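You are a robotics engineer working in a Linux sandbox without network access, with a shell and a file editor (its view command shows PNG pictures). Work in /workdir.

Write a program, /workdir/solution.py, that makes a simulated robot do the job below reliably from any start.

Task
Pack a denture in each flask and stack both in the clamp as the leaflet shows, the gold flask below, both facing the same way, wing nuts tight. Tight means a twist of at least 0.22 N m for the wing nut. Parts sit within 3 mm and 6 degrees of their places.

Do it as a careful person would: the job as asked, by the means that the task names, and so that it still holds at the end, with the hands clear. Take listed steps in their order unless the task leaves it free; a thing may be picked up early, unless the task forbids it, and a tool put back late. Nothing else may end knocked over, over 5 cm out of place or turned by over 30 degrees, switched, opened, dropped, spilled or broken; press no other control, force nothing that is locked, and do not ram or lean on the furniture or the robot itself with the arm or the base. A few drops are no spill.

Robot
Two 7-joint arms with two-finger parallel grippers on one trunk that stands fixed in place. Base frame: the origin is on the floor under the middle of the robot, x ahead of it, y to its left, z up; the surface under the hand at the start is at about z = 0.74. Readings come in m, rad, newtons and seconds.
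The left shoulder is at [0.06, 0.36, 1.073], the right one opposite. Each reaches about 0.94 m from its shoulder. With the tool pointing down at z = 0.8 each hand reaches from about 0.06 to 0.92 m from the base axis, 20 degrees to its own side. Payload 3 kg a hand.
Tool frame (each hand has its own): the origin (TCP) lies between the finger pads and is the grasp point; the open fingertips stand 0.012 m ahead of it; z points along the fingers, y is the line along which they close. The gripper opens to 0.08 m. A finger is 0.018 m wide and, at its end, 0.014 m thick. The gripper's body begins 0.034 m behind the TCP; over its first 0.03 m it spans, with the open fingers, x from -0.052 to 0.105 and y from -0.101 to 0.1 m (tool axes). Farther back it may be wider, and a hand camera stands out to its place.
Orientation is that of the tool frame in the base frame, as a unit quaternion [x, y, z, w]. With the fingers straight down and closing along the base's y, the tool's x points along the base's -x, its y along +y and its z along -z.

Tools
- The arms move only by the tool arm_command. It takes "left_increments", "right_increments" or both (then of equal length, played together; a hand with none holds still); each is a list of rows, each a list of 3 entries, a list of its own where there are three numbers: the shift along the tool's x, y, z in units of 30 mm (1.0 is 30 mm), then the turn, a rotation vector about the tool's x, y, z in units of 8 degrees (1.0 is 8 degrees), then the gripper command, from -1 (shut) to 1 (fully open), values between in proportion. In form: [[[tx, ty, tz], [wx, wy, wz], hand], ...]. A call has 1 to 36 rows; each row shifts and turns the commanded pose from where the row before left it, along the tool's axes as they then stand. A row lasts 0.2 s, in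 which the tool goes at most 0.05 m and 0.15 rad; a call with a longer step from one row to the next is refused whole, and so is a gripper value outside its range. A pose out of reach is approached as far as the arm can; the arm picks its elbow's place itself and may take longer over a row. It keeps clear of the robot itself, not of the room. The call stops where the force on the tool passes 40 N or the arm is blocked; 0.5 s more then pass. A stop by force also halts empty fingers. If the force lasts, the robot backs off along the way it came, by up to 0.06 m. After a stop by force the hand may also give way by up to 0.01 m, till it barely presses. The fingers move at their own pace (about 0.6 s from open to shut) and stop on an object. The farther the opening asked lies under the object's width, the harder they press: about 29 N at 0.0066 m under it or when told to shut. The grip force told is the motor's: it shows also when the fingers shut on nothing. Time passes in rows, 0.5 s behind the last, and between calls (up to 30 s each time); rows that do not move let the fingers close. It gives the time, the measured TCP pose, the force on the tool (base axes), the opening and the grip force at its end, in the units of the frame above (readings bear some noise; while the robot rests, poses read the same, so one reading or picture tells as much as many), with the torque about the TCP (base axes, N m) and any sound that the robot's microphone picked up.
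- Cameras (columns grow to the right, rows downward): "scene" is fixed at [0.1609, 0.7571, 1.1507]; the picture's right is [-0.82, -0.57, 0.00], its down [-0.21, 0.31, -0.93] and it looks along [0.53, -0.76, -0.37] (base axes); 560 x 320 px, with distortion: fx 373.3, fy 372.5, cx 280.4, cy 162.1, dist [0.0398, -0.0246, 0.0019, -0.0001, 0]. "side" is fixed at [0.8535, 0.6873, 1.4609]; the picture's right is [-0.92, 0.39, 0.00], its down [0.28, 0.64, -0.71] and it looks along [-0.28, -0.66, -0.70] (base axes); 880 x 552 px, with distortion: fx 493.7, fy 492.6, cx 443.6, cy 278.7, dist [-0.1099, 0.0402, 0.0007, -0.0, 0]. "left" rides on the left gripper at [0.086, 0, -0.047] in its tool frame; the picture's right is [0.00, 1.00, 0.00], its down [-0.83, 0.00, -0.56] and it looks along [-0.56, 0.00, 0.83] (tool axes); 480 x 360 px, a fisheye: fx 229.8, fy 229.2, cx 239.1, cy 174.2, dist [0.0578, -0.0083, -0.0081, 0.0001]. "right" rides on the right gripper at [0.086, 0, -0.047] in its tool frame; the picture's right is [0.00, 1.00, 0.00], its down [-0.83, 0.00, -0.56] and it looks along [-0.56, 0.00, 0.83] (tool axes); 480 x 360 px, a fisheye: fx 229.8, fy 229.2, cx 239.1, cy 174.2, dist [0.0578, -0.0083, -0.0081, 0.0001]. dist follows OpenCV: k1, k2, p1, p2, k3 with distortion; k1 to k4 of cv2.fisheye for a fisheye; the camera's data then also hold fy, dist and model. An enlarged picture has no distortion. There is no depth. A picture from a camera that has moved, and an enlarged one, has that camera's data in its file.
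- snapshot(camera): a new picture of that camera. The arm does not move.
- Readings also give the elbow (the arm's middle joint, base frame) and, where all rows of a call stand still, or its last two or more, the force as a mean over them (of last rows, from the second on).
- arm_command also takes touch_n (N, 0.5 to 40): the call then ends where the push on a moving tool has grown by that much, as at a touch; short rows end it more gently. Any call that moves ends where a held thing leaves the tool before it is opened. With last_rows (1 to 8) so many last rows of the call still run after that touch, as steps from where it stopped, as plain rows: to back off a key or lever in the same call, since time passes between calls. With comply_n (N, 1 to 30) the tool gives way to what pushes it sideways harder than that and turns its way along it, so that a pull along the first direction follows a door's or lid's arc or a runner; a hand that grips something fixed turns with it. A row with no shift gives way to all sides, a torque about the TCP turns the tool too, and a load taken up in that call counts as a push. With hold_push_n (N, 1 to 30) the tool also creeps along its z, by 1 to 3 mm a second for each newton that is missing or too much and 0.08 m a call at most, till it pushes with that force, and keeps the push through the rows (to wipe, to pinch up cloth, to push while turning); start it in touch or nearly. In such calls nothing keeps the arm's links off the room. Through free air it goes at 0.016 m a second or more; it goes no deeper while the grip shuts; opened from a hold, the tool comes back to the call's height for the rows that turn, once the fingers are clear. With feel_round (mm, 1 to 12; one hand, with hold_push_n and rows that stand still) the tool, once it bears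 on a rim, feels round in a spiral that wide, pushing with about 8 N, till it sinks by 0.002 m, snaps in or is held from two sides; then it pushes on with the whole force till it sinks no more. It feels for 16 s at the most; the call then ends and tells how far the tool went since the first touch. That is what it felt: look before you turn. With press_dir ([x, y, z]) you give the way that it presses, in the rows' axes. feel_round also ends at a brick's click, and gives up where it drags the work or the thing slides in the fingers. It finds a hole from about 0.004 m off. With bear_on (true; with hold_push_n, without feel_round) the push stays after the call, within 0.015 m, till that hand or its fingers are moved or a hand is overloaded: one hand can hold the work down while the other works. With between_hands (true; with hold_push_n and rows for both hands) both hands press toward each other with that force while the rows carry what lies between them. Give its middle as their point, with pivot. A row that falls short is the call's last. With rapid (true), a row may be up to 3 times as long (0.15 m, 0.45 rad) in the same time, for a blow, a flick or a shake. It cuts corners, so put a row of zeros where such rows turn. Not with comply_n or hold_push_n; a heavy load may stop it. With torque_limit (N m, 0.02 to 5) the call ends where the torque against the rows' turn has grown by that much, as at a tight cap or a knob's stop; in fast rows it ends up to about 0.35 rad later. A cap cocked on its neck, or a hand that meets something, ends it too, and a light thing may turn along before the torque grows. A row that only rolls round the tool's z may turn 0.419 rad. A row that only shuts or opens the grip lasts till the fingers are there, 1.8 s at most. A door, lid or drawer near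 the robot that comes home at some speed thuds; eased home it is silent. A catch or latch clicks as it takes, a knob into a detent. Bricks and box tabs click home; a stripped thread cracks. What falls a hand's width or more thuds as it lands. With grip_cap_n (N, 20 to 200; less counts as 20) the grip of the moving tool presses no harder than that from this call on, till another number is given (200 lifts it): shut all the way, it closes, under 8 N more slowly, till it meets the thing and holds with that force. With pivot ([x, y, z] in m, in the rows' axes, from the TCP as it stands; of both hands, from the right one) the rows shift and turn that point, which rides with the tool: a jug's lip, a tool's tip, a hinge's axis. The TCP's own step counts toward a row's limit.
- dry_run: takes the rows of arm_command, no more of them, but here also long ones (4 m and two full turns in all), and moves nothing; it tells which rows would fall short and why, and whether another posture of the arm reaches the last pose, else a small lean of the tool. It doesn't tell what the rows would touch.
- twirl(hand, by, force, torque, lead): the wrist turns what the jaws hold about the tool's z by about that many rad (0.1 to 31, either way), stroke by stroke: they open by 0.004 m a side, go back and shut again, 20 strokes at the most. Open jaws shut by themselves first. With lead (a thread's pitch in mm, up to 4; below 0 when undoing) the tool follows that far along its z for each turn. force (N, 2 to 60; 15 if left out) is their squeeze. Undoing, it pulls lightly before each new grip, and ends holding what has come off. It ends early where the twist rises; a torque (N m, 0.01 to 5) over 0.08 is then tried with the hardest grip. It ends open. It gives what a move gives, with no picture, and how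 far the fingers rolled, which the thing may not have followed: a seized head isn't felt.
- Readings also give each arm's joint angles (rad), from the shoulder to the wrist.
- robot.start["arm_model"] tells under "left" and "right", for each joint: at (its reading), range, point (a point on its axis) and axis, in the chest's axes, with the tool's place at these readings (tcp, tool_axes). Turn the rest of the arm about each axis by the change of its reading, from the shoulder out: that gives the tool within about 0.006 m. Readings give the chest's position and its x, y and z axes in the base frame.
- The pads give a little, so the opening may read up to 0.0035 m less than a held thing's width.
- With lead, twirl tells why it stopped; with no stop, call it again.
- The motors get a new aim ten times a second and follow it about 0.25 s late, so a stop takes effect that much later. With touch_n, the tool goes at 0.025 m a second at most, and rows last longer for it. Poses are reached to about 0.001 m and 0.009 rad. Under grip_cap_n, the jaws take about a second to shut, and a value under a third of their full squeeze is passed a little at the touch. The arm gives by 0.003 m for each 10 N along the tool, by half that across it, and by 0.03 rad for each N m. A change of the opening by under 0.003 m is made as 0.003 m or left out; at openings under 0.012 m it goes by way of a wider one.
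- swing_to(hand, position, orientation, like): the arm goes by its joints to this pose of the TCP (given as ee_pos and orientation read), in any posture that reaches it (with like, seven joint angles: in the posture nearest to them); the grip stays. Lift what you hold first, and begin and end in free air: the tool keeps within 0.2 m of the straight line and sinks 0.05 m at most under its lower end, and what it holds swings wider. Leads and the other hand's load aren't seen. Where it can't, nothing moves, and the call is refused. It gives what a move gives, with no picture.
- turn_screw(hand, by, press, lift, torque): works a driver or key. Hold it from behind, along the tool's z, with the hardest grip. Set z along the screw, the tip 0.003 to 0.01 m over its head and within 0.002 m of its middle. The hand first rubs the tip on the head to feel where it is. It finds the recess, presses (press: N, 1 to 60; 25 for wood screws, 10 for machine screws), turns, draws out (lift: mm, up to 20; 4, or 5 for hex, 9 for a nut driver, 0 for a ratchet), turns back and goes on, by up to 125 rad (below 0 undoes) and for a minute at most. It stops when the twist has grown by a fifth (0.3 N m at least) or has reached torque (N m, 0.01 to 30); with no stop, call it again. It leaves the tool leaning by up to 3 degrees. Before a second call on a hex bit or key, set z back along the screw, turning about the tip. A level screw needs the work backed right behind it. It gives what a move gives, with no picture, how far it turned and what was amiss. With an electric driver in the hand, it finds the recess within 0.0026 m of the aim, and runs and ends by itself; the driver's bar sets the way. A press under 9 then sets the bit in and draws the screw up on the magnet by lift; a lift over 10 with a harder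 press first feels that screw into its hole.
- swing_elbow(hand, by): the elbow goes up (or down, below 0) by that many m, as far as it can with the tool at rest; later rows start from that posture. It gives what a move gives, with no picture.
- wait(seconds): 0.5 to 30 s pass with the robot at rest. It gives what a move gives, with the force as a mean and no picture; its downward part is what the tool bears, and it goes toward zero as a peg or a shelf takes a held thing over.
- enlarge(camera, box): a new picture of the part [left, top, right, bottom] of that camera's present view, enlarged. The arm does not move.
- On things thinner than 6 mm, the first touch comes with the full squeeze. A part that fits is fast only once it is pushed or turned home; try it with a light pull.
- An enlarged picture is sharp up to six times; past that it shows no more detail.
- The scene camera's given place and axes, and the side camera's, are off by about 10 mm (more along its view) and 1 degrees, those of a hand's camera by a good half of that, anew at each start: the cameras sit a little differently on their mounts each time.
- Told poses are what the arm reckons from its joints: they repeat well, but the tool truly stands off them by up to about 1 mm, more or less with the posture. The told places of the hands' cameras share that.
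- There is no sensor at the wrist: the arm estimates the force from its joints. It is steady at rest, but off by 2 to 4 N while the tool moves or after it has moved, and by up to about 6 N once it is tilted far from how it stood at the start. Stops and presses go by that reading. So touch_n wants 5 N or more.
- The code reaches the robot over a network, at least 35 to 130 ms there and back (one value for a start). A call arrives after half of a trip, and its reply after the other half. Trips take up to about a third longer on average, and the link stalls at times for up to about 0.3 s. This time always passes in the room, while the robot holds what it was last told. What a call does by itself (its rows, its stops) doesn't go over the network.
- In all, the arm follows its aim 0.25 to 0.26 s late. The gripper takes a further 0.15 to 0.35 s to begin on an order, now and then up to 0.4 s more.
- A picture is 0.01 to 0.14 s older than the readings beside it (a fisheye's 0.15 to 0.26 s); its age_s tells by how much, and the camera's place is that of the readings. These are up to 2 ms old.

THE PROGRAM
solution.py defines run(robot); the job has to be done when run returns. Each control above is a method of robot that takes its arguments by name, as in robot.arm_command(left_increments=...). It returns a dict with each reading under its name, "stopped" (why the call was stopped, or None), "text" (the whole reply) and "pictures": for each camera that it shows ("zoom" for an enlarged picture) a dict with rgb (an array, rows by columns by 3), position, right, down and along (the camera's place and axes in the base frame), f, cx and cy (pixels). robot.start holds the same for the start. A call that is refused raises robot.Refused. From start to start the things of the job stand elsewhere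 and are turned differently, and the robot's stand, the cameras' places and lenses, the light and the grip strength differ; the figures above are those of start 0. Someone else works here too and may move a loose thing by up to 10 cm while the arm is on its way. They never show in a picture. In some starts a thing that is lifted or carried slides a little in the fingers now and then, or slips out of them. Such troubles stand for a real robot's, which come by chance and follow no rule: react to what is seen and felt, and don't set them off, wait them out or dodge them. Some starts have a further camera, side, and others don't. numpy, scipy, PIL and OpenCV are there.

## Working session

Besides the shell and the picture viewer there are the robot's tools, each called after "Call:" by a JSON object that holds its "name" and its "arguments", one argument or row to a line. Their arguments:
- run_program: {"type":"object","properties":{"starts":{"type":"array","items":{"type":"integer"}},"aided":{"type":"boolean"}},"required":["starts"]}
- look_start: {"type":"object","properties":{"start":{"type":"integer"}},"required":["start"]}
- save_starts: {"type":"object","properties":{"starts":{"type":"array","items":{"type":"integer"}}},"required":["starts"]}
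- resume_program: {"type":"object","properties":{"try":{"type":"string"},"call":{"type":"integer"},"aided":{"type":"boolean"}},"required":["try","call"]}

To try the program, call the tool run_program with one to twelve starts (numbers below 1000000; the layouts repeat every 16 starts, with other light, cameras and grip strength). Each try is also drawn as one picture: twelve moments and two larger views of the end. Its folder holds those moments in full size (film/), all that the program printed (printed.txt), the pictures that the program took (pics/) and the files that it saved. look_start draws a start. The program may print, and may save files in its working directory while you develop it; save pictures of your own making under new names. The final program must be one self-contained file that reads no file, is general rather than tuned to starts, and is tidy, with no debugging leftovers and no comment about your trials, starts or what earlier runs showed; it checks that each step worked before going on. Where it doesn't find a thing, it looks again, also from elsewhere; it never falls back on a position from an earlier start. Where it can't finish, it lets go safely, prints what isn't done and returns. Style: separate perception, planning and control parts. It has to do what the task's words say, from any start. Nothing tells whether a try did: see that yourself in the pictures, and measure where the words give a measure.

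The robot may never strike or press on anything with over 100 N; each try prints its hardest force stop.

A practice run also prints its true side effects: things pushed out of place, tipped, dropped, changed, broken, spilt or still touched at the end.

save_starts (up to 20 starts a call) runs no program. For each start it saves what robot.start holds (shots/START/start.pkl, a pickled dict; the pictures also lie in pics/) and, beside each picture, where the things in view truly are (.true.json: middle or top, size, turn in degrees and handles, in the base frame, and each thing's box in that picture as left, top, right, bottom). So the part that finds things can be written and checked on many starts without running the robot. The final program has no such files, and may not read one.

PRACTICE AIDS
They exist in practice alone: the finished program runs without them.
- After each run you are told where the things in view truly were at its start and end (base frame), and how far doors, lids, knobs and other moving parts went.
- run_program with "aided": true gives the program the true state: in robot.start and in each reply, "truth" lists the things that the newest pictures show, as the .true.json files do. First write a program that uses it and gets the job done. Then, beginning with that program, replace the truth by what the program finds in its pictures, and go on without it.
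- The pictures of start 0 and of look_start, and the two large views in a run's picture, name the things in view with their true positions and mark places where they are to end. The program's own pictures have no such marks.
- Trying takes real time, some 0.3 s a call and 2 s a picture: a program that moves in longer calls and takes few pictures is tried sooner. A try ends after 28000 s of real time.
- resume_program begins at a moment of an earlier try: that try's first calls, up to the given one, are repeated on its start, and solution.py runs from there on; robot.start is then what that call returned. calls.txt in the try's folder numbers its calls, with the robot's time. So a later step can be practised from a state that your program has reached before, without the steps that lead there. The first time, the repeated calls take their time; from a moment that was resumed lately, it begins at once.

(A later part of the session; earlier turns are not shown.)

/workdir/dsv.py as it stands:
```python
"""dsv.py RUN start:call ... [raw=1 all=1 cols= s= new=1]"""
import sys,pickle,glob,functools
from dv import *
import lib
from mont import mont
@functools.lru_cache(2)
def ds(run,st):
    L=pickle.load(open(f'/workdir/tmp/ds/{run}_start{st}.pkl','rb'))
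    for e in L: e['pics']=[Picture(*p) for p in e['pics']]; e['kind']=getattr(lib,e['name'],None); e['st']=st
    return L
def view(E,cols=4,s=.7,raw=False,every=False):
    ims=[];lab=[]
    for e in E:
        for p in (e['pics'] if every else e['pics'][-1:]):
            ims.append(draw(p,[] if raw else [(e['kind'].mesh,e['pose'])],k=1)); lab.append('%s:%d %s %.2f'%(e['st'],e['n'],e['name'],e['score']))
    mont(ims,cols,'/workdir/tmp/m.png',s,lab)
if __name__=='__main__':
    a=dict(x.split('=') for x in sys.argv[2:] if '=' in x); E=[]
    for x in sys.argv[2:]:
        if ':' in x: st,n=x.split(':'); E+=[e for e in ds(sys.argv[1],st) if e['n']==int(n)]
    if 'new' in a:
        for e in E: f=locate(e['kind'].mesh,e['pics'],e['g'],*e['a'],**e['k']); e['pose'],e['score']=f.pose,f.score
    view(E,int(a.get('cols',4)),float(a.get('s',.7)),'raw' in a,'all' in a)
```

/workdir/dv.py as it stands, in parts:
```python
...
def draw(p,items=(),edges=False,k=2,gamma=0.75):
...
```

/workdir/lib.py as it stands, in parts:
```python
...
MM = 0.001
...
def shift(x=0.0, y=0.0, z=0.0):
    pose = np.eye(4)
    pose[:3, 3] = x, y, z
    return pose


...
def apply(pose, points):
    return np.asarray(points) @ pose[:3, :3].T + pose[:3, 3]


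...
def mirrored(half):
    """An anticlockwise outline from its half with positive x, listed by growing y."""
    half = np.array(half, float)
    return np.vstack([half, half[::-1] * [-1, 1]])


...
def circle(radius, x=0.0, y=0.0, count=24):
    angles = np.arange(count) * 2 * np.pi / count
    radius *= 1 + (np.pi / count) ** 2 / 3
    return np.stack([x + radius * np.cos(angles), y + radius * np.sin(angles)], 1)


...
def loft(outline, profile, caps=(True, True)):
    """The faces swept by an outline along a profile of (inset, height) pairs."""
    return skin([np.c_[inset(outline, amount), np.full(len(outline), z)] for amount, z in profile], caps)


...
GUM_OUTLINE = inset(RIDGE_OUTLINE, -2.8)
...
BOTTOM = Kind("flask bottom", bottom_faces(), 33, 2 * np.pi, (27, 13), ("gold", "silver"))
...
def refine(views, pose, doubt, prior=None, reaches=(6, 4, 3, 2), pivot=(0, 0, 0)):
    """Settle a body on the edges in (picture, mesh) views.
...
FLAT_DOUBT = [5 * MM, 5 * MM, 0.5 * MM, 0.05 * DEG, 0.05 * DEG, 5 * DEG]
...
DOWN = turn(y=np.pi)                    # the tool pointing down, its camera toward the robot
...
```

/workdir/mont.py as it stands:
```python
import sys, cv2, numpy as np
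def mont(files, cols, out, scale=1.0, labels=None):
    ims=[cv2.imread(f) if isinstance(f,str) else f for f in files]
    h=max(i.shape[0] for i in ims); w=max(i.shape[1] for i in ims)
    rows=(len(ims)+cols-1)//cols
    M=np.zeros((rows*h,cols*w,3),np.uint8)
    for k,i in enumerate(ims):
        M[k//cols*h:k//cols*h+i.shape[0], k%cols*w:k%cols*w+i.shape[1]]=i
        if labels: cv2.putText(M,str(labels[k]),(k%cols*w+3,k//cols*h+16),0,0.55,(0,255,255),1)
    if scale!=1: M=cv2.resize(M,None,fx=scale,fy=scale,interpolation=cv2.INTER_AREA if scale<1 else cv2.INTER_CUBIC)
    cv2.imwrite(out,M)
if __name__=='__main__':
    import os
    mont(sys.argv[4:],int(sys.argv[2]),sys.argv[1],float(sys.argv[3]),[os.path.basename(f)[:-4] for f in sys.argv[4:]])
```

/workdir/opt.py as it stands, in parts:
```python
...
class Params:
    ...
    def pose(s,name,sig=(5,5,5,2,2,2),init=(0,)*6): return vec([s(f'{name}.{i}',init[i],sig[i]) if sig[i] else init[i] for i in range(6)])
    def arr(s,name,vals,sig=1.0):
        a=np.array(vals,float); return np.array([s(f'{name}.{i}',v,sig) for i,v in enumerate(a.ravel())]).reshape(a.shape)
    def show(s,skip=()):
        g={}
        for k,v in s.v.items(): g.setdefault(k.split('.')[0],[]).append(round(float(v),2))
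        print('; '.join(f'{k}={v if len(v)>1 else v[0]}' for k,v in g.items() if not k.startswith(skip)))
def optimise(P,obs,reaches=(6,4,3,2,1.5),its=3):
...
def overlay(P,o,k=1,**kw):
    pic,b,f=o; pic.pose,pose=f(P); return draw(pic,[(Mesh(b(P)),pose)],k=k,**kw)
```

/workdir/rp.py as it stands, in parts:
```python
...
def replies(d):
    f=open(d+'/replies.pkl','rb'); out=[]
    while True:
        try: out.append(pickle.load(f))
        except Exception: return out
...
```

View /workdir/tmp/m.png

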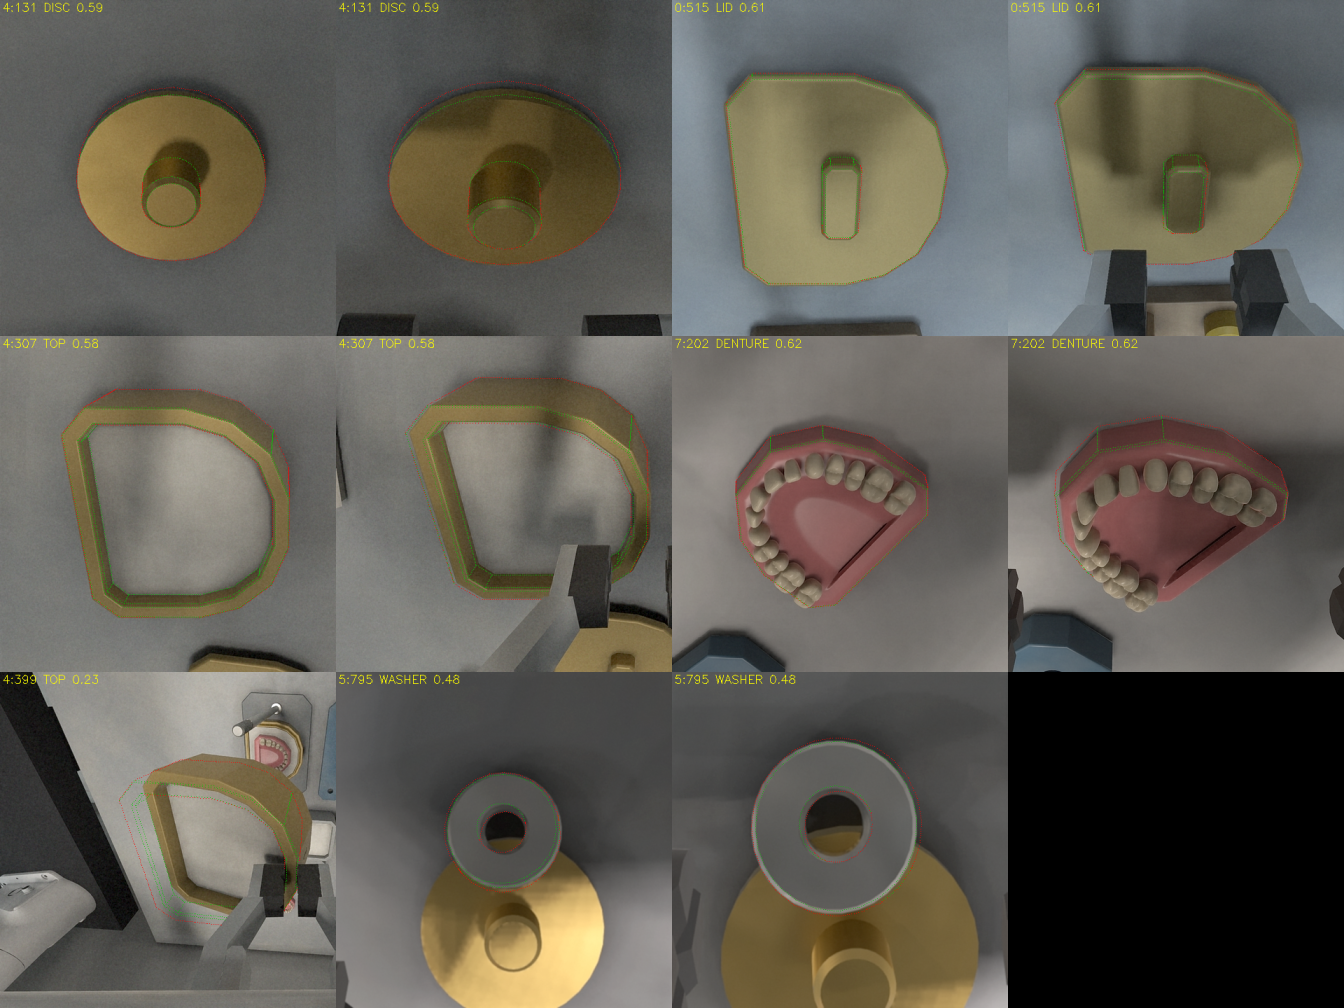

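```bash
cd /workdir && export OMP_NUM_THREADS=1; cat > t7.py <<'E'
from dsv import *
for st in (0,4,5,7):
  out=[]
  for e in ds('024',st):
    if e['who']=='pick/track' and len(e['pics'])==2:
        f=[refine([(p,e['kind'].mesh)],e['pose'],[5*MM]*3+FLAT_DOUBT[3:],None,(8,6,4,3,2)) for p in e['pics']]
        out.append('%s %.1f %.1f (%.2f %.2f) dxy %.1f'%(e['name'][:3],f[0].pose[2,3]*1000-740,f[1].pose[2,3]*1000-740,f[0].score,f[1].score,np.linalg.norm((f[0].pose-f[1].pose)[:2,3])*1000))
  print(st,'; '.join(out))
E
python t7.py; for s in 0 4 5; do awk '/  pick flask (top|bottom)/{p=1} /lower|MISHAP/{if(p)print; p=0} p&&/  pick|check_lo|open_to 0/' runs/024_start$s/log.txt | cut -c1-125; done
```

```text
0 BOT 0.9 0.1 (0.70 0.60) dxy 0.9; BOT 0.4 -0.3 (0.71 0.61) dxy 0.7; DIS 1.8 2.0 (0.88 0.87) dxy 0.4; MOU 0.5 1.1 (0.92 0.89) dxy 0.4; MOU 1.0 0.5 (0.90 0.90) dxy 1.8; DEN 1.2 0.6 (0.85 0.30) dxy 1.3; DEN 0.1 0.2 (0.84 0.76) dxy 0.2; TOP 0.6 -0.2 (0.88 0.87) dxy 0.4; LID 0.9 -0.3 (0.95 0.89) dxy 1.4; LID -1.4 -1.0 (0.95 0.89) dxy 0.9; BOT 0.5 0.0 (0.74 0.70) dxy 1.3; DIS -0.3 2.6 (0.87 0.84) dxy 0.8
4 BOT 1.9 0.3 (0.69 0.70) dxy 1.5; DIS 0.9 0.8 (0.84 0.73) dxy 1.2; DIS 1.4 1.2 (0.82 0.74) dxy 0.4; MOU -0.7 0.6 (0.86 0.86) dxy 0.8; DEN 0.0 0.9 (0.71 0.64) dxy 1.2; TOP 1.7 0.8 (0.86 0.81) dxy 1.0; TOP -0.1 0.9 (0.86 0.82) dxy 0.4
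5 BOT 1.3 -0.3 (0.68 0.63) dxy 0.5; DIS 0.8 2.3 (0.84 0.84) dxy 0.8; DIS -0.4 0.6 (0.89 0.81) dxy 0.2; DIS 0.8 -1.0 (0.83 0.75) dxy 2.1; MOU 0.4 2.1 (0.80 0.85) dxy 0.4; DEN -0.8 2.1 (0.77 0.69) dxy 0.9; DEN 2.7 2.3 (0.86 0.78) dxy 1.4; DEN -0.3 0.2 (0.76 0.72) dxy 0.5; TOP 0.1 1.3 (0.89 0.87) dxy 0.6; TOP 0.5 2.2 (0.82 0.79) dxy 1.3; LID -0.5 0.7 (0.92 0.88) dxy 0.6; BOT 0.2 -0.5 (0.69 0.59) dxy 0.7; WAS 8.1 4.2 (0.70 0.88) dxy 1.5; WAS 2.2 4.1 (0.28 0.92) dxy 2.8; DIS -0.1 0.8 (0.91 0.89) dxy 0.3; MOU -0.2 1.4 (0.91 0.92) dxy 0.6; DEN 2.6 2.5 (0.85 0.78) dxy 0.3
7 BOT 1.4 1.6 (0.71 0.70) dxy 0.6; DIS -1.0 1.3 (0.87 0.85) dxy 0.6; MOU 0.4 0.7 (0.85 0.86) dxy 1.3; DEN 2.6 1.4 (0.83 0.81) dxy 1.9; DEN -0.0 -0.6 (0.84 0.78) dxy 0.6; DEN 2.6 1.0 (0.84 0.80) dxy 2.0
  pick flask bottom [439.6 232.4 740.0|0.0 0.0 152.9] left lean 0 cost 0.4 ((0, 38.6, 23), 90) -> [586.5 55.5 754.0|0.0 0.0 8
  #105 open_to 0.0 gap 7.4 N 28 F[-1.  3.  0.] [422.9 197.1 767.4|0.4 0.1 27.3]
  #108 check_lo/check_lo BOTTOM 0.55 [1.5 37.6 28.8|-0.5 2.8 -179.9] d[ 0.8 -0.8  1.2]
  #109 MISHAP the flask bottom slipped out of the fingers
  pick flask bottom [410.6 116.0 740.0|0.0 0.0 142.8] left lean 0 cost 0.4 ((0, 38.6, 23), 90) -> [586.7 56.2 754.0|0.0 0.0 8
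  #192 open_to 0.0 gap 7.6 N 29 F[-1.  1.  0.] [388.1 83.1 765.8|0.2 0.3 37.3]
  #195 check_lo/check_lo BOTTOM 0.61 [1.9 37.7 27.4|-0.3 2.7 -179.7] d[ 1.8 -1.2  1.3]
  #198 check_lo/check_lo BOTTOM 0.60 [1.7 36.7 34.5|1.2 4.1 179.9] d[-0.2 -1.   7.1]
  #204 check_lo/check_lo BOTTOM 0.60 [1.7 36.9 34.7|1.0 3.9 179.9] d[-0.   0.2  0.2]
  #207 lower 0.3 F[-1.6  3.4  4.4]
  pick flask top [657.5 233.3 740.0|0.0 0.0 -95.5] left lean 0 cost 1.6 ((0, -38.6, 32.5), 90) -> [586.1 56.1 781.0|0.0 0.0 8
  #486 open_to 0.0 gap 6.2 N 29 F[-1.  1.  1.] [618.9 236.8 780.8|0.1 -0.1 -84.4]
  #489 check_lo/check_lo TOP 0.88 [-0.3 -38.0 41.4|0.0 -1.4 -179.9] d[-0.3  0.6  0.6]
  #492 check_lo/check_lo TOP 0.86 [-0.3 -37.9 41.6|-0.1 -1.5 -180.0] d[-0.   0.1  0.2]
  #498 check_lo/check_lo TOP 0.84 [-0.4 -37.9 41.7|-0.0 -1.6 179.8] d[-0.1  0.   0.1]
  #504 lower 0.4 F[-2.   3.1  3.9]
  pick flask bottom [442.8 -51.9 740.0|0.0 0.0 -80.8] left lean 10 cost 2.0 ((0, -38.6, 23), 90) -> [587.5 56.0 822.0|0.0 0.0
  #631 open_to 0.0 gap 7.8 N 29 F[-0.  1. -0.] [405.7 -58.2 767.5|-1.5 9.8 80.4]
  #634 check_lo/check_lo BOTTOM 0.60 [-5.6 37.1 29.6|9.6 4.0 0.7] d[ 1.4 -1.3  2.8]
  #638 check_lo/check_lo BOTTOM 0.63 [-5.6 37.0 29.6|9.6 4.2 0.3] d[-0.  -0.1  0. ]
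  #644 check_lo/check_lo BOTTOM 0.61 [-5.5 36.9 29.6|9.5 4.3 0.2] d[ 0.1 -0.1  0. ]
  #650 lower 0.6 F[-3.9  2.6  3.7]
  pick flask bottom [429.0 183.8 740.0|0.0 0.0 74.8] left lean 0 cost 0.4 ((0, 38.6, 23), 90) -> [609.5 57.5 754.0|0.0 0.0 89
  #105 open_to 0.0 gap 7.5 N 26 F[ 1.  0. -1.] [392.7 191.5 766.7|0.1 -0.1 105.2]
  #108 check_lo/check_lo BOTTOM 0.62 [1.4 37.6 28.4|-0.4 2.7 -179.8] d[ 1.3 -0.7  1.7]
  #111 check_lo/check_lo BOTTOM 0.62 [1.3 37.5 28.5|-0.2 3.1 -180.0] d[-0.1 -0.1  0.1]
  #117 check_lo/check_lo BOTTOM 0.64 [1.4 37.5 28.6|-0.3 3.2 179.9] d[0.  0.  0.1]
  #120 lower 0.2 F[0.4 0.6 1.9]
  pick flask top [742.7 230.3 740.0|0.0 0.0 -76.1] left lean 10 cost 3.7 ((0, -38.6, 32.5), 90) -> [609.1 57.7 781.0|0.0 0.0 
  #307 MISHAP the flask top isn't where it was
  pick flask top [742.2 230.5 740.0|0.0 0.0 -76.1] left lean 10 cost 3.7 ((0, -38.6, 32.5), 90) -> [609.1 57.7 781.0|0.0 0.0 
  #391 open_to 0.0 gap 7.0 N 25 F[ 2.  1. -0.] [704.8 219.0 782.0|2.4 -9.9 -104.0]
  #394 check_lo/check_lo TOP 0.85 [-7.9 -36.9 43.5|8.7 -3.2 178.1] d[1.9 2.2 2.6]
  #398 check_lo/check_lo TOP 0.19 [-3.3 -35.5 46.1|5.5 -4.9 175.0] d[4.6 1.4 2.6]
  #399 check_lo/check_lo TOP 0.23 [-9.1 -35.2 50.2|10.5 -5.4 179.4] d[-1.2  1.6  6.7]
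  #399 MISHAP the flask top can't be made out in the fingers
  pick flask bottom [553.1 119.5 740.0|0.0 0.0 166.7] right lean 0 cost 0.6 ((0, 38.6, 23), 90) -> [595.5 -34.8 754.0|0.0 0.0
  #104 open_to 0.0 gap 7.6 N 36 F[-1. -1.  2.] [545.9 82.1 765.8|0.0 0.3 -167.0]
  #107 check_lo/check_lo BOTTOM 0.57 [-0.6 -37.3 26.6|-0.4 -2.5 0.3] d[-0.2  1.1  0.5]
  #110 check_lo/check_lo BOTTOM 0.62 [-0.8 -37.5 27.0|-0.4 -2.4 -0.1] d[-0.1 -0.3  0.4]
  #116 check_lo/check_lo BOTTOM 0.64 [-0.6 -37.4 26.9|-0.5 -2.6 -0.2] d[ 0.2  0.1 -0. ]
  #119 lower 0.9 F[-2.3 -1.   5.2]
  pick flask top [668.0 127.2 740.0|0.0 0.0 -90.0] left lean 10 cost 2.8 ((0, 38.6, 32.5), 90) -> [596.0 -34.1 781.0|0.0 0.0 
  #590 open_to 0.0 gap 6.2 N 36 F[-4.  0.  1.] [706.4 125.4 781.7|-0.1 -9.8 -90.2]
  #593 check_lo/check_lo TOP 0.82 [-8.8 38.6 40.4|9.4 0.4 179.9] d[ 0.   0.8 -0.5]
  #597 check_lo/check_lo TOP 0.76 [-8.9 38.5 40.6|9.4 0.6 179.9] d[-0.1 -0.1  0.2]
  #603 check_lo/check_lo TOP 0.79 [-8.9 38.4 40.6|9.4 0.6 179.8] d[ 0.  -0.1 -0. ]
  #604 MISHAP the flask bottom isn't where it was
  pick flask top [459.6 100.6 740.0|0.0 0.0 149.8] right lean 0 cost 1.0 ((0, 38.6, 32.5), 90) -> [595.5 -35.1 781.0|0.0 0.0 
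  #698 open_to 0.0 gap 6.2 N 36 F[-0.  3.  2.] [441.0 66.8 780.6|0.0 0.1 -150.3]
  #701 check_lo/check_lo TOP 0.82 [-0.0 -38.5 40.1|-0.3 -0.3 0.0] d[-0.4  0.4 -0.6]
  #704 check_lo/check_lo TOP 0.79 [-0.2 -38.7 40.4|-0.2 -0.3 -0.2] d[-0.2 -0.2  0.3]
  #710 check_lo/check_lo TOP 0.81 [-0.1 -38.6 40.4|-0.2 -0.4 -0.2] d[0.1 0.1 0. ]
  #716 lower 0.8 F[-0.8 -0.4  0.6]
  pick flask bottom [464.8 -171.9 740.0|0.0 0.0 -79.9] right lean 10 cost 1.7 ((0, 38.6, 23), 90) -> [595.5 -33.7 822.0|0.0 0
  #761 open_to 0.0 gap 7.4 N 36 F[2. 0. 0.] [502.1 -163.7 767.9|-2.2 9.8 80.1]
  #764 check_lo/check_lo BOTTOM 0.66 [-7.3 -37.7 28.7|9.2 -2.4 0.1] d[0.6 0.7 1.4]
  #768 check_lo/check_lo BOTTOM 0.59 [-7.3 -37.5 28.5|9.5 -2.7 0.1] d[-0.   0.3 -0.2]
  #774 check_lo/check_lo BOTTOM 0.61 [-7.3 -37.5 28.6|9.5 -3.0 0.3] d[-0.  -0.   0.1]
  #780 lower 0.7 F[-0.6  0.8  4.4]
```

```bash
cd /workdir && awk '/STEP 1 /{p=1} /STEP 2 /{p=0} p' runs/024_start5/log.txt | cut -c1-135; awk '/STEP 2 /{p=1} /STEP 3 /{p=0} p' runs/024_start0/log.txt | cut -c1-135 | head -13; python - <<'E'
from rp import *
for st,ns in ((0,(107,109,254,256)),(5,(135,137,234,235))):
  for n,name,kw,r in replies('/workdir/runs/024_start%d'%st):
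    if n in ns: print(st,n,name,r['time'],r['left_ee_pos'],r['left_finger_gap'],len(kw.get('left_increments',[])),r['text'][-330:] if n==235 else '')
E
python dsv.py 024 5:136 5:215 5:220 5:223 5:231 5:232
```

```text
STEP 1 knock-out disc call 124 t=134 cpu=34
  pick knock-out disc [813.7 329.0 740.0|0.0 0.0 -0.6] left lean 0 cost 4.1 ((0, 0, 9), 30) -> [594.6 -35.0 765.2|-7.0 -0.0 -59.8]
  #129 pick/track DISC 0.82 [814.5 328.9 740.7|-0.0 0.0 -3.5] d[ 0.8 -0.   0.7]
  #131 pick/track DISC 0.64 [814.8 328.1 742.1|-0.0 0.0 -0.6] d[ 0.3 -0.8  2.1]
  #136 open_to 0.0 gap 10.8 N 35 F[-2. -0.  1.] [815.1 327.9 757.0|0.0 0.3 60.7]
  #137 STOP stopped in row 4 (left hand): the held thing left the tool; the commanded pose is now the measured one
  #137 MISHAP the knock-out disc slipped out of the fingers
Trouble: the knock-out disc slipped out of the fingers.
  #138 open_to 8.0 gap 8.0 N 0 F[-1.  1. -1.] [815.1 328.2 776.7|0.1 -0.3 60.7]
  #213 read_survey clamp(595,-34)0.00 bottom(595,-35)0.94 board(785,-34)0.61 bottom(465,-172)0.85 top(668,128)0.92 top(435,-45)0.86 lid
STEP 1 knock-out disc call 213 t=210 cpu=64
  pick knock-out disc [813.8 329.7 740.0|0.0 0.0 0.4] left lean 0 cost 4.1 ((0, 0, 9), 0) -> [594.6 -35.0 765.2|-7.0 -0.0 -29.8]
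  #217 pick/track DISC 0.90 [813.9 330.0 739.6|0.0 0.0 -0.2] d[ 0.1  0.3 -0.4]
  #219 pick/track DISC 0.62 [813.9 330.5 741.3|0.0 -0.0 2.0] d[0.  0.5 1.3]
  #222 open_to 0.0 gap 10.8 N 36 F[-2.  0.  0.] [814.6 329.7 757.0|-0.1 -0.2 87.7]
  #225 check_lo/check_lo DISC 0.43 [-0.1 0.1 16.0|-0.3 -0.1 90.0] d[-1.   0.8 -1. ]
  #226 check_lo/check_lo DISC 0.65 [-2.5 0.2 16.7|3.8 -0.7 89.2] d[-3.4  0.8 -0.3]
  #229 check_lo/check_lo DISC 0.48 [-0.9 -0.1 16.5|0.1 0.5 90.2] d[ 1.6 -0.2 -0.2]
  #230 check_lo/check_lo DISC 0.66 [-3.3 0.3 18.2|-7.9 -0.8 90.0] d[-0.7  0.1  1.5]
  #231 find_cla/track CLAMP 0.81 [594.2 -34.5 740.3|0.0 -0.1 90.0] d[-1.2 -0.3  0.3]
  #234 aim_at_s/track BOTTOM 0.66 [594.8 -34.2 755.1|0.0 0.0 90.1] d[0.1 0.8 1.1]
  #235 STOP stopped in row 2 (left hand): the force on the tool passed its limit at 62 N (the readings are from after the 
  #235 MISHAP the left arm was stopped: stopped in row 2 (left hand): the force on the tool passed its limit at 62 N (the readings are 
Trouble: the left arm was stopped: stopped in row 2 (left hand): the force on the tool passed its limit at 62 N (the readings are from 
  #240 check_lo/check_lo DISC 0.63 [-2.6 0.1 20.2|-10.0 0.0 89.3] d[ 0.6 -0.3  2. ]
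  #242 lower -0.7 F[-1.4  0.  -1.7]
  #243 open_to 18.0 gap 17.7 N 0 F[-3.  2. -1.] [505.3 163.5 758.6|-8.9 -5.2 150.0]
  #246 put_down/track DISC 0.87 [503.4 163.7 740.0|0.0 -0.0 -59.1] d[ 3.4  3.7 -0. ]
  #320 read_survey clamp(595,-34)0.00 bottom(595,-34)0.94 board(786,-34)0.72 bottom(465,-172)0.83 top(668,127)0.92 top(435,-45)0.84 lid
STEP 1 knock-out disc call 320 t=334 cpu=94
  pick knock-out disc [503.5 164.8 740.0|0.0 0.0 -1.0] left lean 0 cost 4.0 ((0, 0, 9), 0) -> [594.7 -34.2 765.2|-7.0 -0.0 -29.9]
  #324 pick/track DISC 0.84 [503.8 163.6 740.7|0.0 0.0 -1.9] d[ 0.3 -1.3  0.7]
  #326 pick/track DISC 0.61 [503.1 163.2 740.3|0.0 0.0 -0.4] d[-0.7 -0.4  0.3]
  #329 open_to 0.0 gap 10.8 N 36 F[-2.  1. -1.] [503.5 162.9 756.9|0.2 -0.0 90.4]
  #332 check_lo/check_lo DISC 0.41 [-0.0 0.0 16.3|-0.1 0.3 89.9] d[-0.3  0.5 -0.6]
  #333 check_lo/check_lo DISC 0.75 [-2.0 0.1 17.7|0.8 -0.2 89.9] d[-2.3  0.5  0.8]
  #336 check_lo/check_lo DISC 0.44 [-1.8 -0.0 17.7|1.0 0.1 89.7] d[ 0.2 -0.1 -0.1]
  #337 check_lo/check_lo DISC 0.55 [-0.7 -0.3 16.8|0.3 1.2 90.2] d[ 1.3 -0.3 -0.9]
  #338 find_cla/track CLAMP 0.79 [594.3 -34.4 740.5|0.0 -0.1 89.9] d[-1.1 -0.3  0.5]
  #341 aim_at_s/track BOTTOM 0.65 [594.9 -33.9 755.6|0.0 -0.0 90.1] d[0.  0.3 1.6]
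  #343 check_lo/check_lo DISC 0.66 [-1.3 0.1 17.0|-0.2 0.5 89.5] d[-0.5  0.3  0.2]
  #344 aim_at_s/track BOTTOM 0.54 [595.0 -34.8 756.0|-0.0 -0.0 90.0] d[ 0.1 -0.9  2. ]
  #349 lower 2.3 F[-0.7  0.2  5.2]
  #350 open_to 18.0 gap 17.5 N 0 F[-3. -1. -3.] [594.2 -34.6 784.3|7.2 -0.2 120.1]
  #354 fit_part/confirm_ DISC 0.56 [595.9 -34.6 763.0|0.0 -0.1 89.7] d[0.9 0.2 0.2]
STEP 2 plaster mould call 245 t=249 cpu=64
  pick plaster mould [503.5 372.7 740.0|0.0 0.0 20.6] left lean 0 cost 1.9 ((3.9, 3.2, 23.5), 50.7) -> [586.2 55.6 767.0|0.0 0.0 83.3]
  #249 pick/track MOULD 0.92 [502.9 373.1 740.5|0.0 0.0 20.6] d[-0.6  0.4  0.5]
  #251 pick/track MOULD 0.81 [503.1 372.9 741.2|-0.0 -0.0 20.7] d[ 0.2 -0.1  1.2]
  #255 open_to 0.0 gap 52.7 N 29 F[-0.  1.  0.] [505.3 377.7 773.0|0.2 0.2 18.6]
  #256 STOP stopped in row 4 (left hand): the held thing left the tool; the commanded pose is now the measured one
  #256 MISHAP the plaster mould slipped out of the fingers
Trouble: the plaster mould slipped out of the fingers.
  #257 open_to 45.3 gap 45.1 N 0 F[-2.  1. -1.] [505.6 377.0 792.8|-0.2 -0.2 18.6]
  #331 read_survey clamp(586,56)0.00 bottom(586,56)0.94 disc(586,56)0.85 board(786,64)0.80 bottom(443,-52)0.88 top(658,233)0.88 top(690
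STEP 2 plaster mould call 331 t=318 cpu=88
  pick plaster mould [503.6 374.5 740.0|0.0 0.0 19.7] left lean 0 cost 1.9 ((3.9, 3.2, 23.5), 50.7) -> [586.2 55.6 767.0|0.0 0.0 83.3]
  #335 pick/track MOULD 0.90 [505.0 374.0 740.9|-0.0 -0.0 19.8] d[ 1.4 -0.5  0.9]
0 107 arm_command 114.7 [0.4234, 0.1974, 0.8258] 0.0074 3 
0 109 arm_command 116.3 [0.4228, 0.1973, 1.0018] 0.0 4 
0 254 arm_command 259.8 [0.5053, 0.3774, 0.7732] 0.0639 6 
0 256 arm_command 262.8 [0.5054, 0.3768, 0.7928] 0.0373 4 
5 135 arm_command 149.2 [0.8151, 0.328, 0.757] 0.0223 6 
5 137 arm_command 151.8 [0.815, 0.3282, 0.7766] 0.0 4 Traceback (most recent call last):
  File "<stdin>", line 4, in <module>
KeyError: 'time'
```

```bash
cd /workdir
python dsv.py 024 5:225 5:226 5:230 5:333 5:343 5:604 all=1 cols=4 s=.8
```

```text
(no output)
```

View /workdir/tmp/m.png

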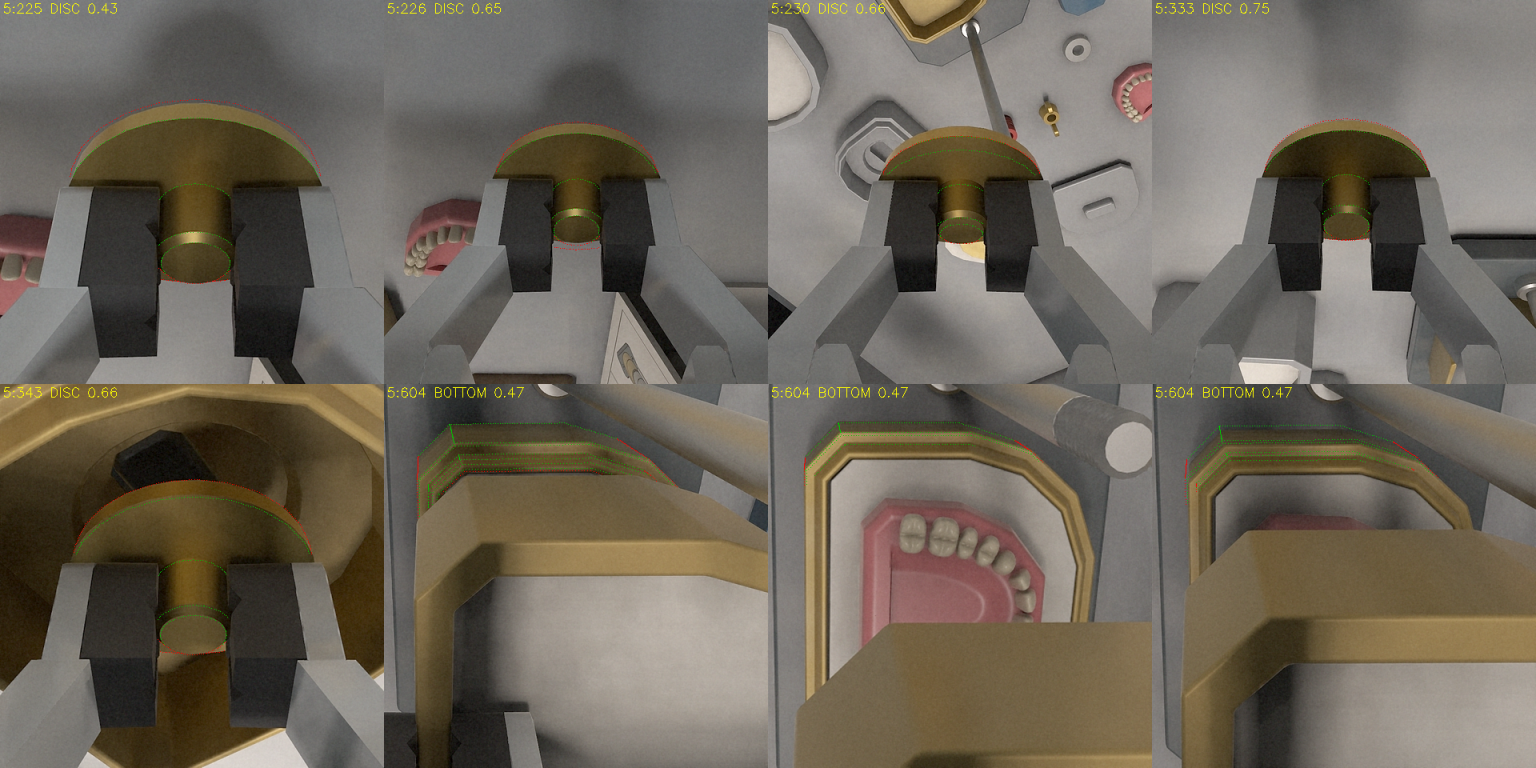

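```bash
cd /workdir && cat opt.py; grep -n -A14 "^def draw" dv.py
```

```text
from dv import *
class Params:
    def __init__(s): s.v={}; s.p={}; s.s={}; s.used=set()
    def __call__(s,name,val=0.0,sig=1.0):
        if name not in s.v: s.v[name]=float(val); s.p[name]=float(val); s.s[name]=sig
        s.used.add(name); return s.v[name]
    def pose(s,name,sig=(5,5,5,2,2,2),init=(0,)*6): return vec([s(f'{name}.{i}',init[i],sig[i]) if sig[i] else init[i] for i in range(6)])
    def arr(s,name,vals,sig=1.0):
        a=np.array(vals,float); return np.array([s(f'{name}.{i}',v,sig) for i,v in enumerate(a.ravel())]).reshape(a.shape)
    def show(s,skip=()):
        g={}
        for k,v in s.v.items(): g.setdefault(k.split('.')[0],[]).append(round(float(v),2))
        print('; '.join(f'{k}={v if len(v)>1 else v[0]}' for k,v in g.items() if not k.startswith(skip)))
def optimise(P,obs,reaches=(6,4,3,2,1.5),its=3):
    # obs: (picture, builder(P)->faces, poses(P)->(camera pose, mesh pose))
    for reach in reaches:
        M={}
        for b in {o[1] for o in obs}:
            P.used=set(); m=Mesh(b(P)); D={}
            for k in list(P.used):
                P.v[k]+=0.01; D[k]=(Mesh(b(P)).ends-m.ends)/0.01; P.v[k]-=0.01
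            M[b]=(m,D,{k:P.v[k] for k in D})
        S=[]
        for pic,b,f in obs:
            m=M[b][0]; pic.pose,pose=f(P); pts,dirs,_=pic.visible_edges(m,pose)
            sp=m.ends[:,1]-m.ends[:,0]; t=np.clip(((pts[:,None]-m.ends[:,0])*sp).sum(2)/(sp*sp).sum(1),0,1)
            e=np.linalg.norm(m.ends[:,0]+t[...,None]*sp-pts[:,None],axis=2).argmin(1); S.append((e,t[np.arange(len(e)),e][:,None],pts,dirs))
        for it in range(its):
            names=list(P.v); ix={k:i for i,k in enumerate(names)}
            H=np.diag([1/P.s[k]**2 for k in names]); g=H@np.array([P.p[k]-P.v[k] for k in names]); tot=[]
            for (pic,b,f),(e,t,pts,dirs) in zip(obs,S):
                if len(pts)<5: continue
                m,D,v0=M[b]; dp={k:d[e,0]*(1-t)+d[e,1]*t for k,d in D.items()}
                pts=pts+sum(dp[k]*(P.v[k]-v0[k]) for k in D)
                P.used=set(); pic.pose,pose=f(P); used=list(P.used); cam=pic.pose
                px,nr=pic.project_edges(apply(pose,pts),dirs@pose[:3,:3].T)
                pl,sn,w=pic.edges
                d,j=cKDTree(edge_keys(px,nr,reach+2)).query(edge_keys(pl,sn,reach+2),distance_upper_bound=np.hypot(reach,2)); ok=np.isfinite(d); j=j[ok]
                r=((pl[ok]-px[j])*nr[j]).sum(1); w=w[ok]*np.maximum(1-(r/reach)**2,0)**2*0.1
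                cols={}
                for k in D: cols[k]=((pic.project(apply(pose,pts+0.01*dp[k]))-px)*nr).sum(1)/0.01
                for k in used:
                    P.v[k]+=0.01; pic.pose,q=f(P); cols[k]=cols.get(k,0)+((pic.project(apply(q,pts))-px)*nr).sum(1)/0.01; P.v[k]-=0.01
                pic.pose=cam
                J=np.array(list(cols.values())).T[j]; ii=[ix[k] for k in cols]
                H[np.ix_(ii,ii)]+=(J.T*w)@J; g[ii]+=(J.T*w)@r; tot.append(((w*r*r).sum(),w.sum()))
            st=np.linalg.solve(H,g)
            for k,d in zip(names,st): P.v[k]+=d
    tot=np.array(tot); print('rms px',np.sqrt(tot[:,0].sum()/tot[:,1].sum()))
def overlay(P,o,k=1,**kw):
    pic,b,f=o; pic.pose,pose=f(P); return draw(pic,[(Mesh(b(P)),pose)],k=k,**kw)
13:def draw(p,items=(),edges=False,k=2,gamma=0.75):
14-    im=cv2.resize((255*(p.rgb[:,:,::-1]/255.)**gamma).astype(np.uint8),None,fx=k,fy=k,interpolation=cv2.INTER_CUBIC)
15-    if edges:
16-        for (x,y),w in zip(p.edges[0],p.edges[2]): im[int((y+.5)*k),int((x+.5)*k)]=(255,int(255*(1-w)),0)
17-    for mesh,pose in items:
18-        pts,_,c=p.visible_edges(mesh,pose)
19-        for (x,y),cc in zip(p.project(apply(pose,pts)),c):
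20-            X,Y=int((x+.5)*k),int((y+.5)*k); im[Y-(k>1):Y+1,X-(k>1):X+1]=(0,0,255) if cc else (0,200,0)
21-    return im
22-def ortho(p,pose,half,res=0.2):
23-    n=int(2*half/res); g=(np.arange(n)-n/2+.5)*res*MM; X,Y=np.meshgrid(g,-g)
24-    uv=p.project(apply(pose,np.dstack([X,Y,0*X]))).astype(np.float32)
25-    im=cv2.remap(p.rgb[:,:,::-1].copy(),uv[...,0],uv[...,1],cv2.INTER_CUBIC)
26-    im=(255*(im/255.)**0.75).astype(np.uint8)
27-    for a in range(-int(half//10)*10,int(half)+1,10):
```

```bash
cd /workdir && export OMP_NUM_THREADS=1; cat > fit2.py <<'E'
from dsv import *
from opt import *
E=[e for st in (0,4,5,7) for e in ds('024',st) if e['name'] in ('DISC','DENTURE','BOTTOM')]
def disc(P): return loft(circle(19.9,count=32),[(P('r0',0),P('z0',0.8)),(P('r1',0),4)])+loft(circle(6),[(P('k0',0),4),(P('k0'),P('kz',12.3)),(P('k1',1),P('kt',13.3))],(False,True))
def dent(P):
    o=mirrored(P.arr('o',GUM_OUTLINE[:5].round(1),.5)); return loft(o,[(0,0),(P('i1',.8),P('z1',9.4))],(True,False))
ims=[]
for name,b in (('DISC',disc),('DENTURE',dent)):
    P=Params(); obs=[]
    for i,e in enumerate(E):
        if e['name']==name and e['who']=='pick/track' and len(e['pics'])==2:
          for j,p in enumerate(e['pics']):
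            f=refine([(p,e['kind'].mesh)],e['pose'],FLAT_DOUBT,None,(8,6,4,3,2))
            if f.score>.6: obs.append((p,b,lambda P,i=(i,j),c=p.pose,q=f.pose:(c,q@P.pose(f'_{i}',(2,2,1,0,0,1)))))
        if e['name']==name=='DISC' and 'check' in e['who']:
            p=e['pics'][0]; q=shift(*apply(e['pose'],(0,0,.004)))@DOWN@shift(z=-.004); obs.append((p,b,lambda P,i=i,c=p.pose,q=q:(c,q@P.pose(f'_{i}',(2,2,1,.3,.3,0)))))
    optimise(P,obs,(10,8,6,4,3,2)); P.show('_'); print(np.round([o[2](P)[1][2,3]*1000 for o in obs],1))
    ims+=[overlay(P,o) for o in ([obs[1],obs[-1]] if name=='DISC' else [obs[2],obs[-1]])]
for e in [e for e in E if e['name']=='BOTTOM' and e['who']=='pick/track' and len(e['pics'])==1][1:3]: ims.append(draw(e['pics'][0],[(BOTTOM.mesh,e['pose'])],k=1,edges=True))
mont(ims,3,'tmp/m.png',1)
E
python fit2.py
```

```text
rms px 0.28148085987801025
r0=0.37; z0=0.56; r1=-0.08; k0=-0.04; kz=12.25; k1=0.97; kt=13.27
[741.1 741.7  17.1  17.2  17.3  17.1 739.  742.2  16.3  16.4  16.2  16.2 740.3 740.4 740.8 740.8  17.1  17.1  17.1  17.  740.1 742.  738.9 740.3  16.2  16.4  16.3  16.4 740.1 739.8  16.5  16.5  16.5
  16.6  16.5 739.3 740.5  16.6  16.8  16.6  16.5 738.3 740.9  18.5  18.5  18.5  18.5  18.5  18.5]
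rms px 0.41377013219360775
o=[9.07, -24.9, 21.38, -14.81, 27.83, -0.78, 28.94, 20.22, 22.2, 26.91]; i1=0.85; z1=8.97
[741.1 740.4 740.  740.1 741.  738.9 742.3 742.6 742.2 739.3 740.3 742.6 742.5 742.7 741.6 740.3 739.4 742.6 741.2]
```

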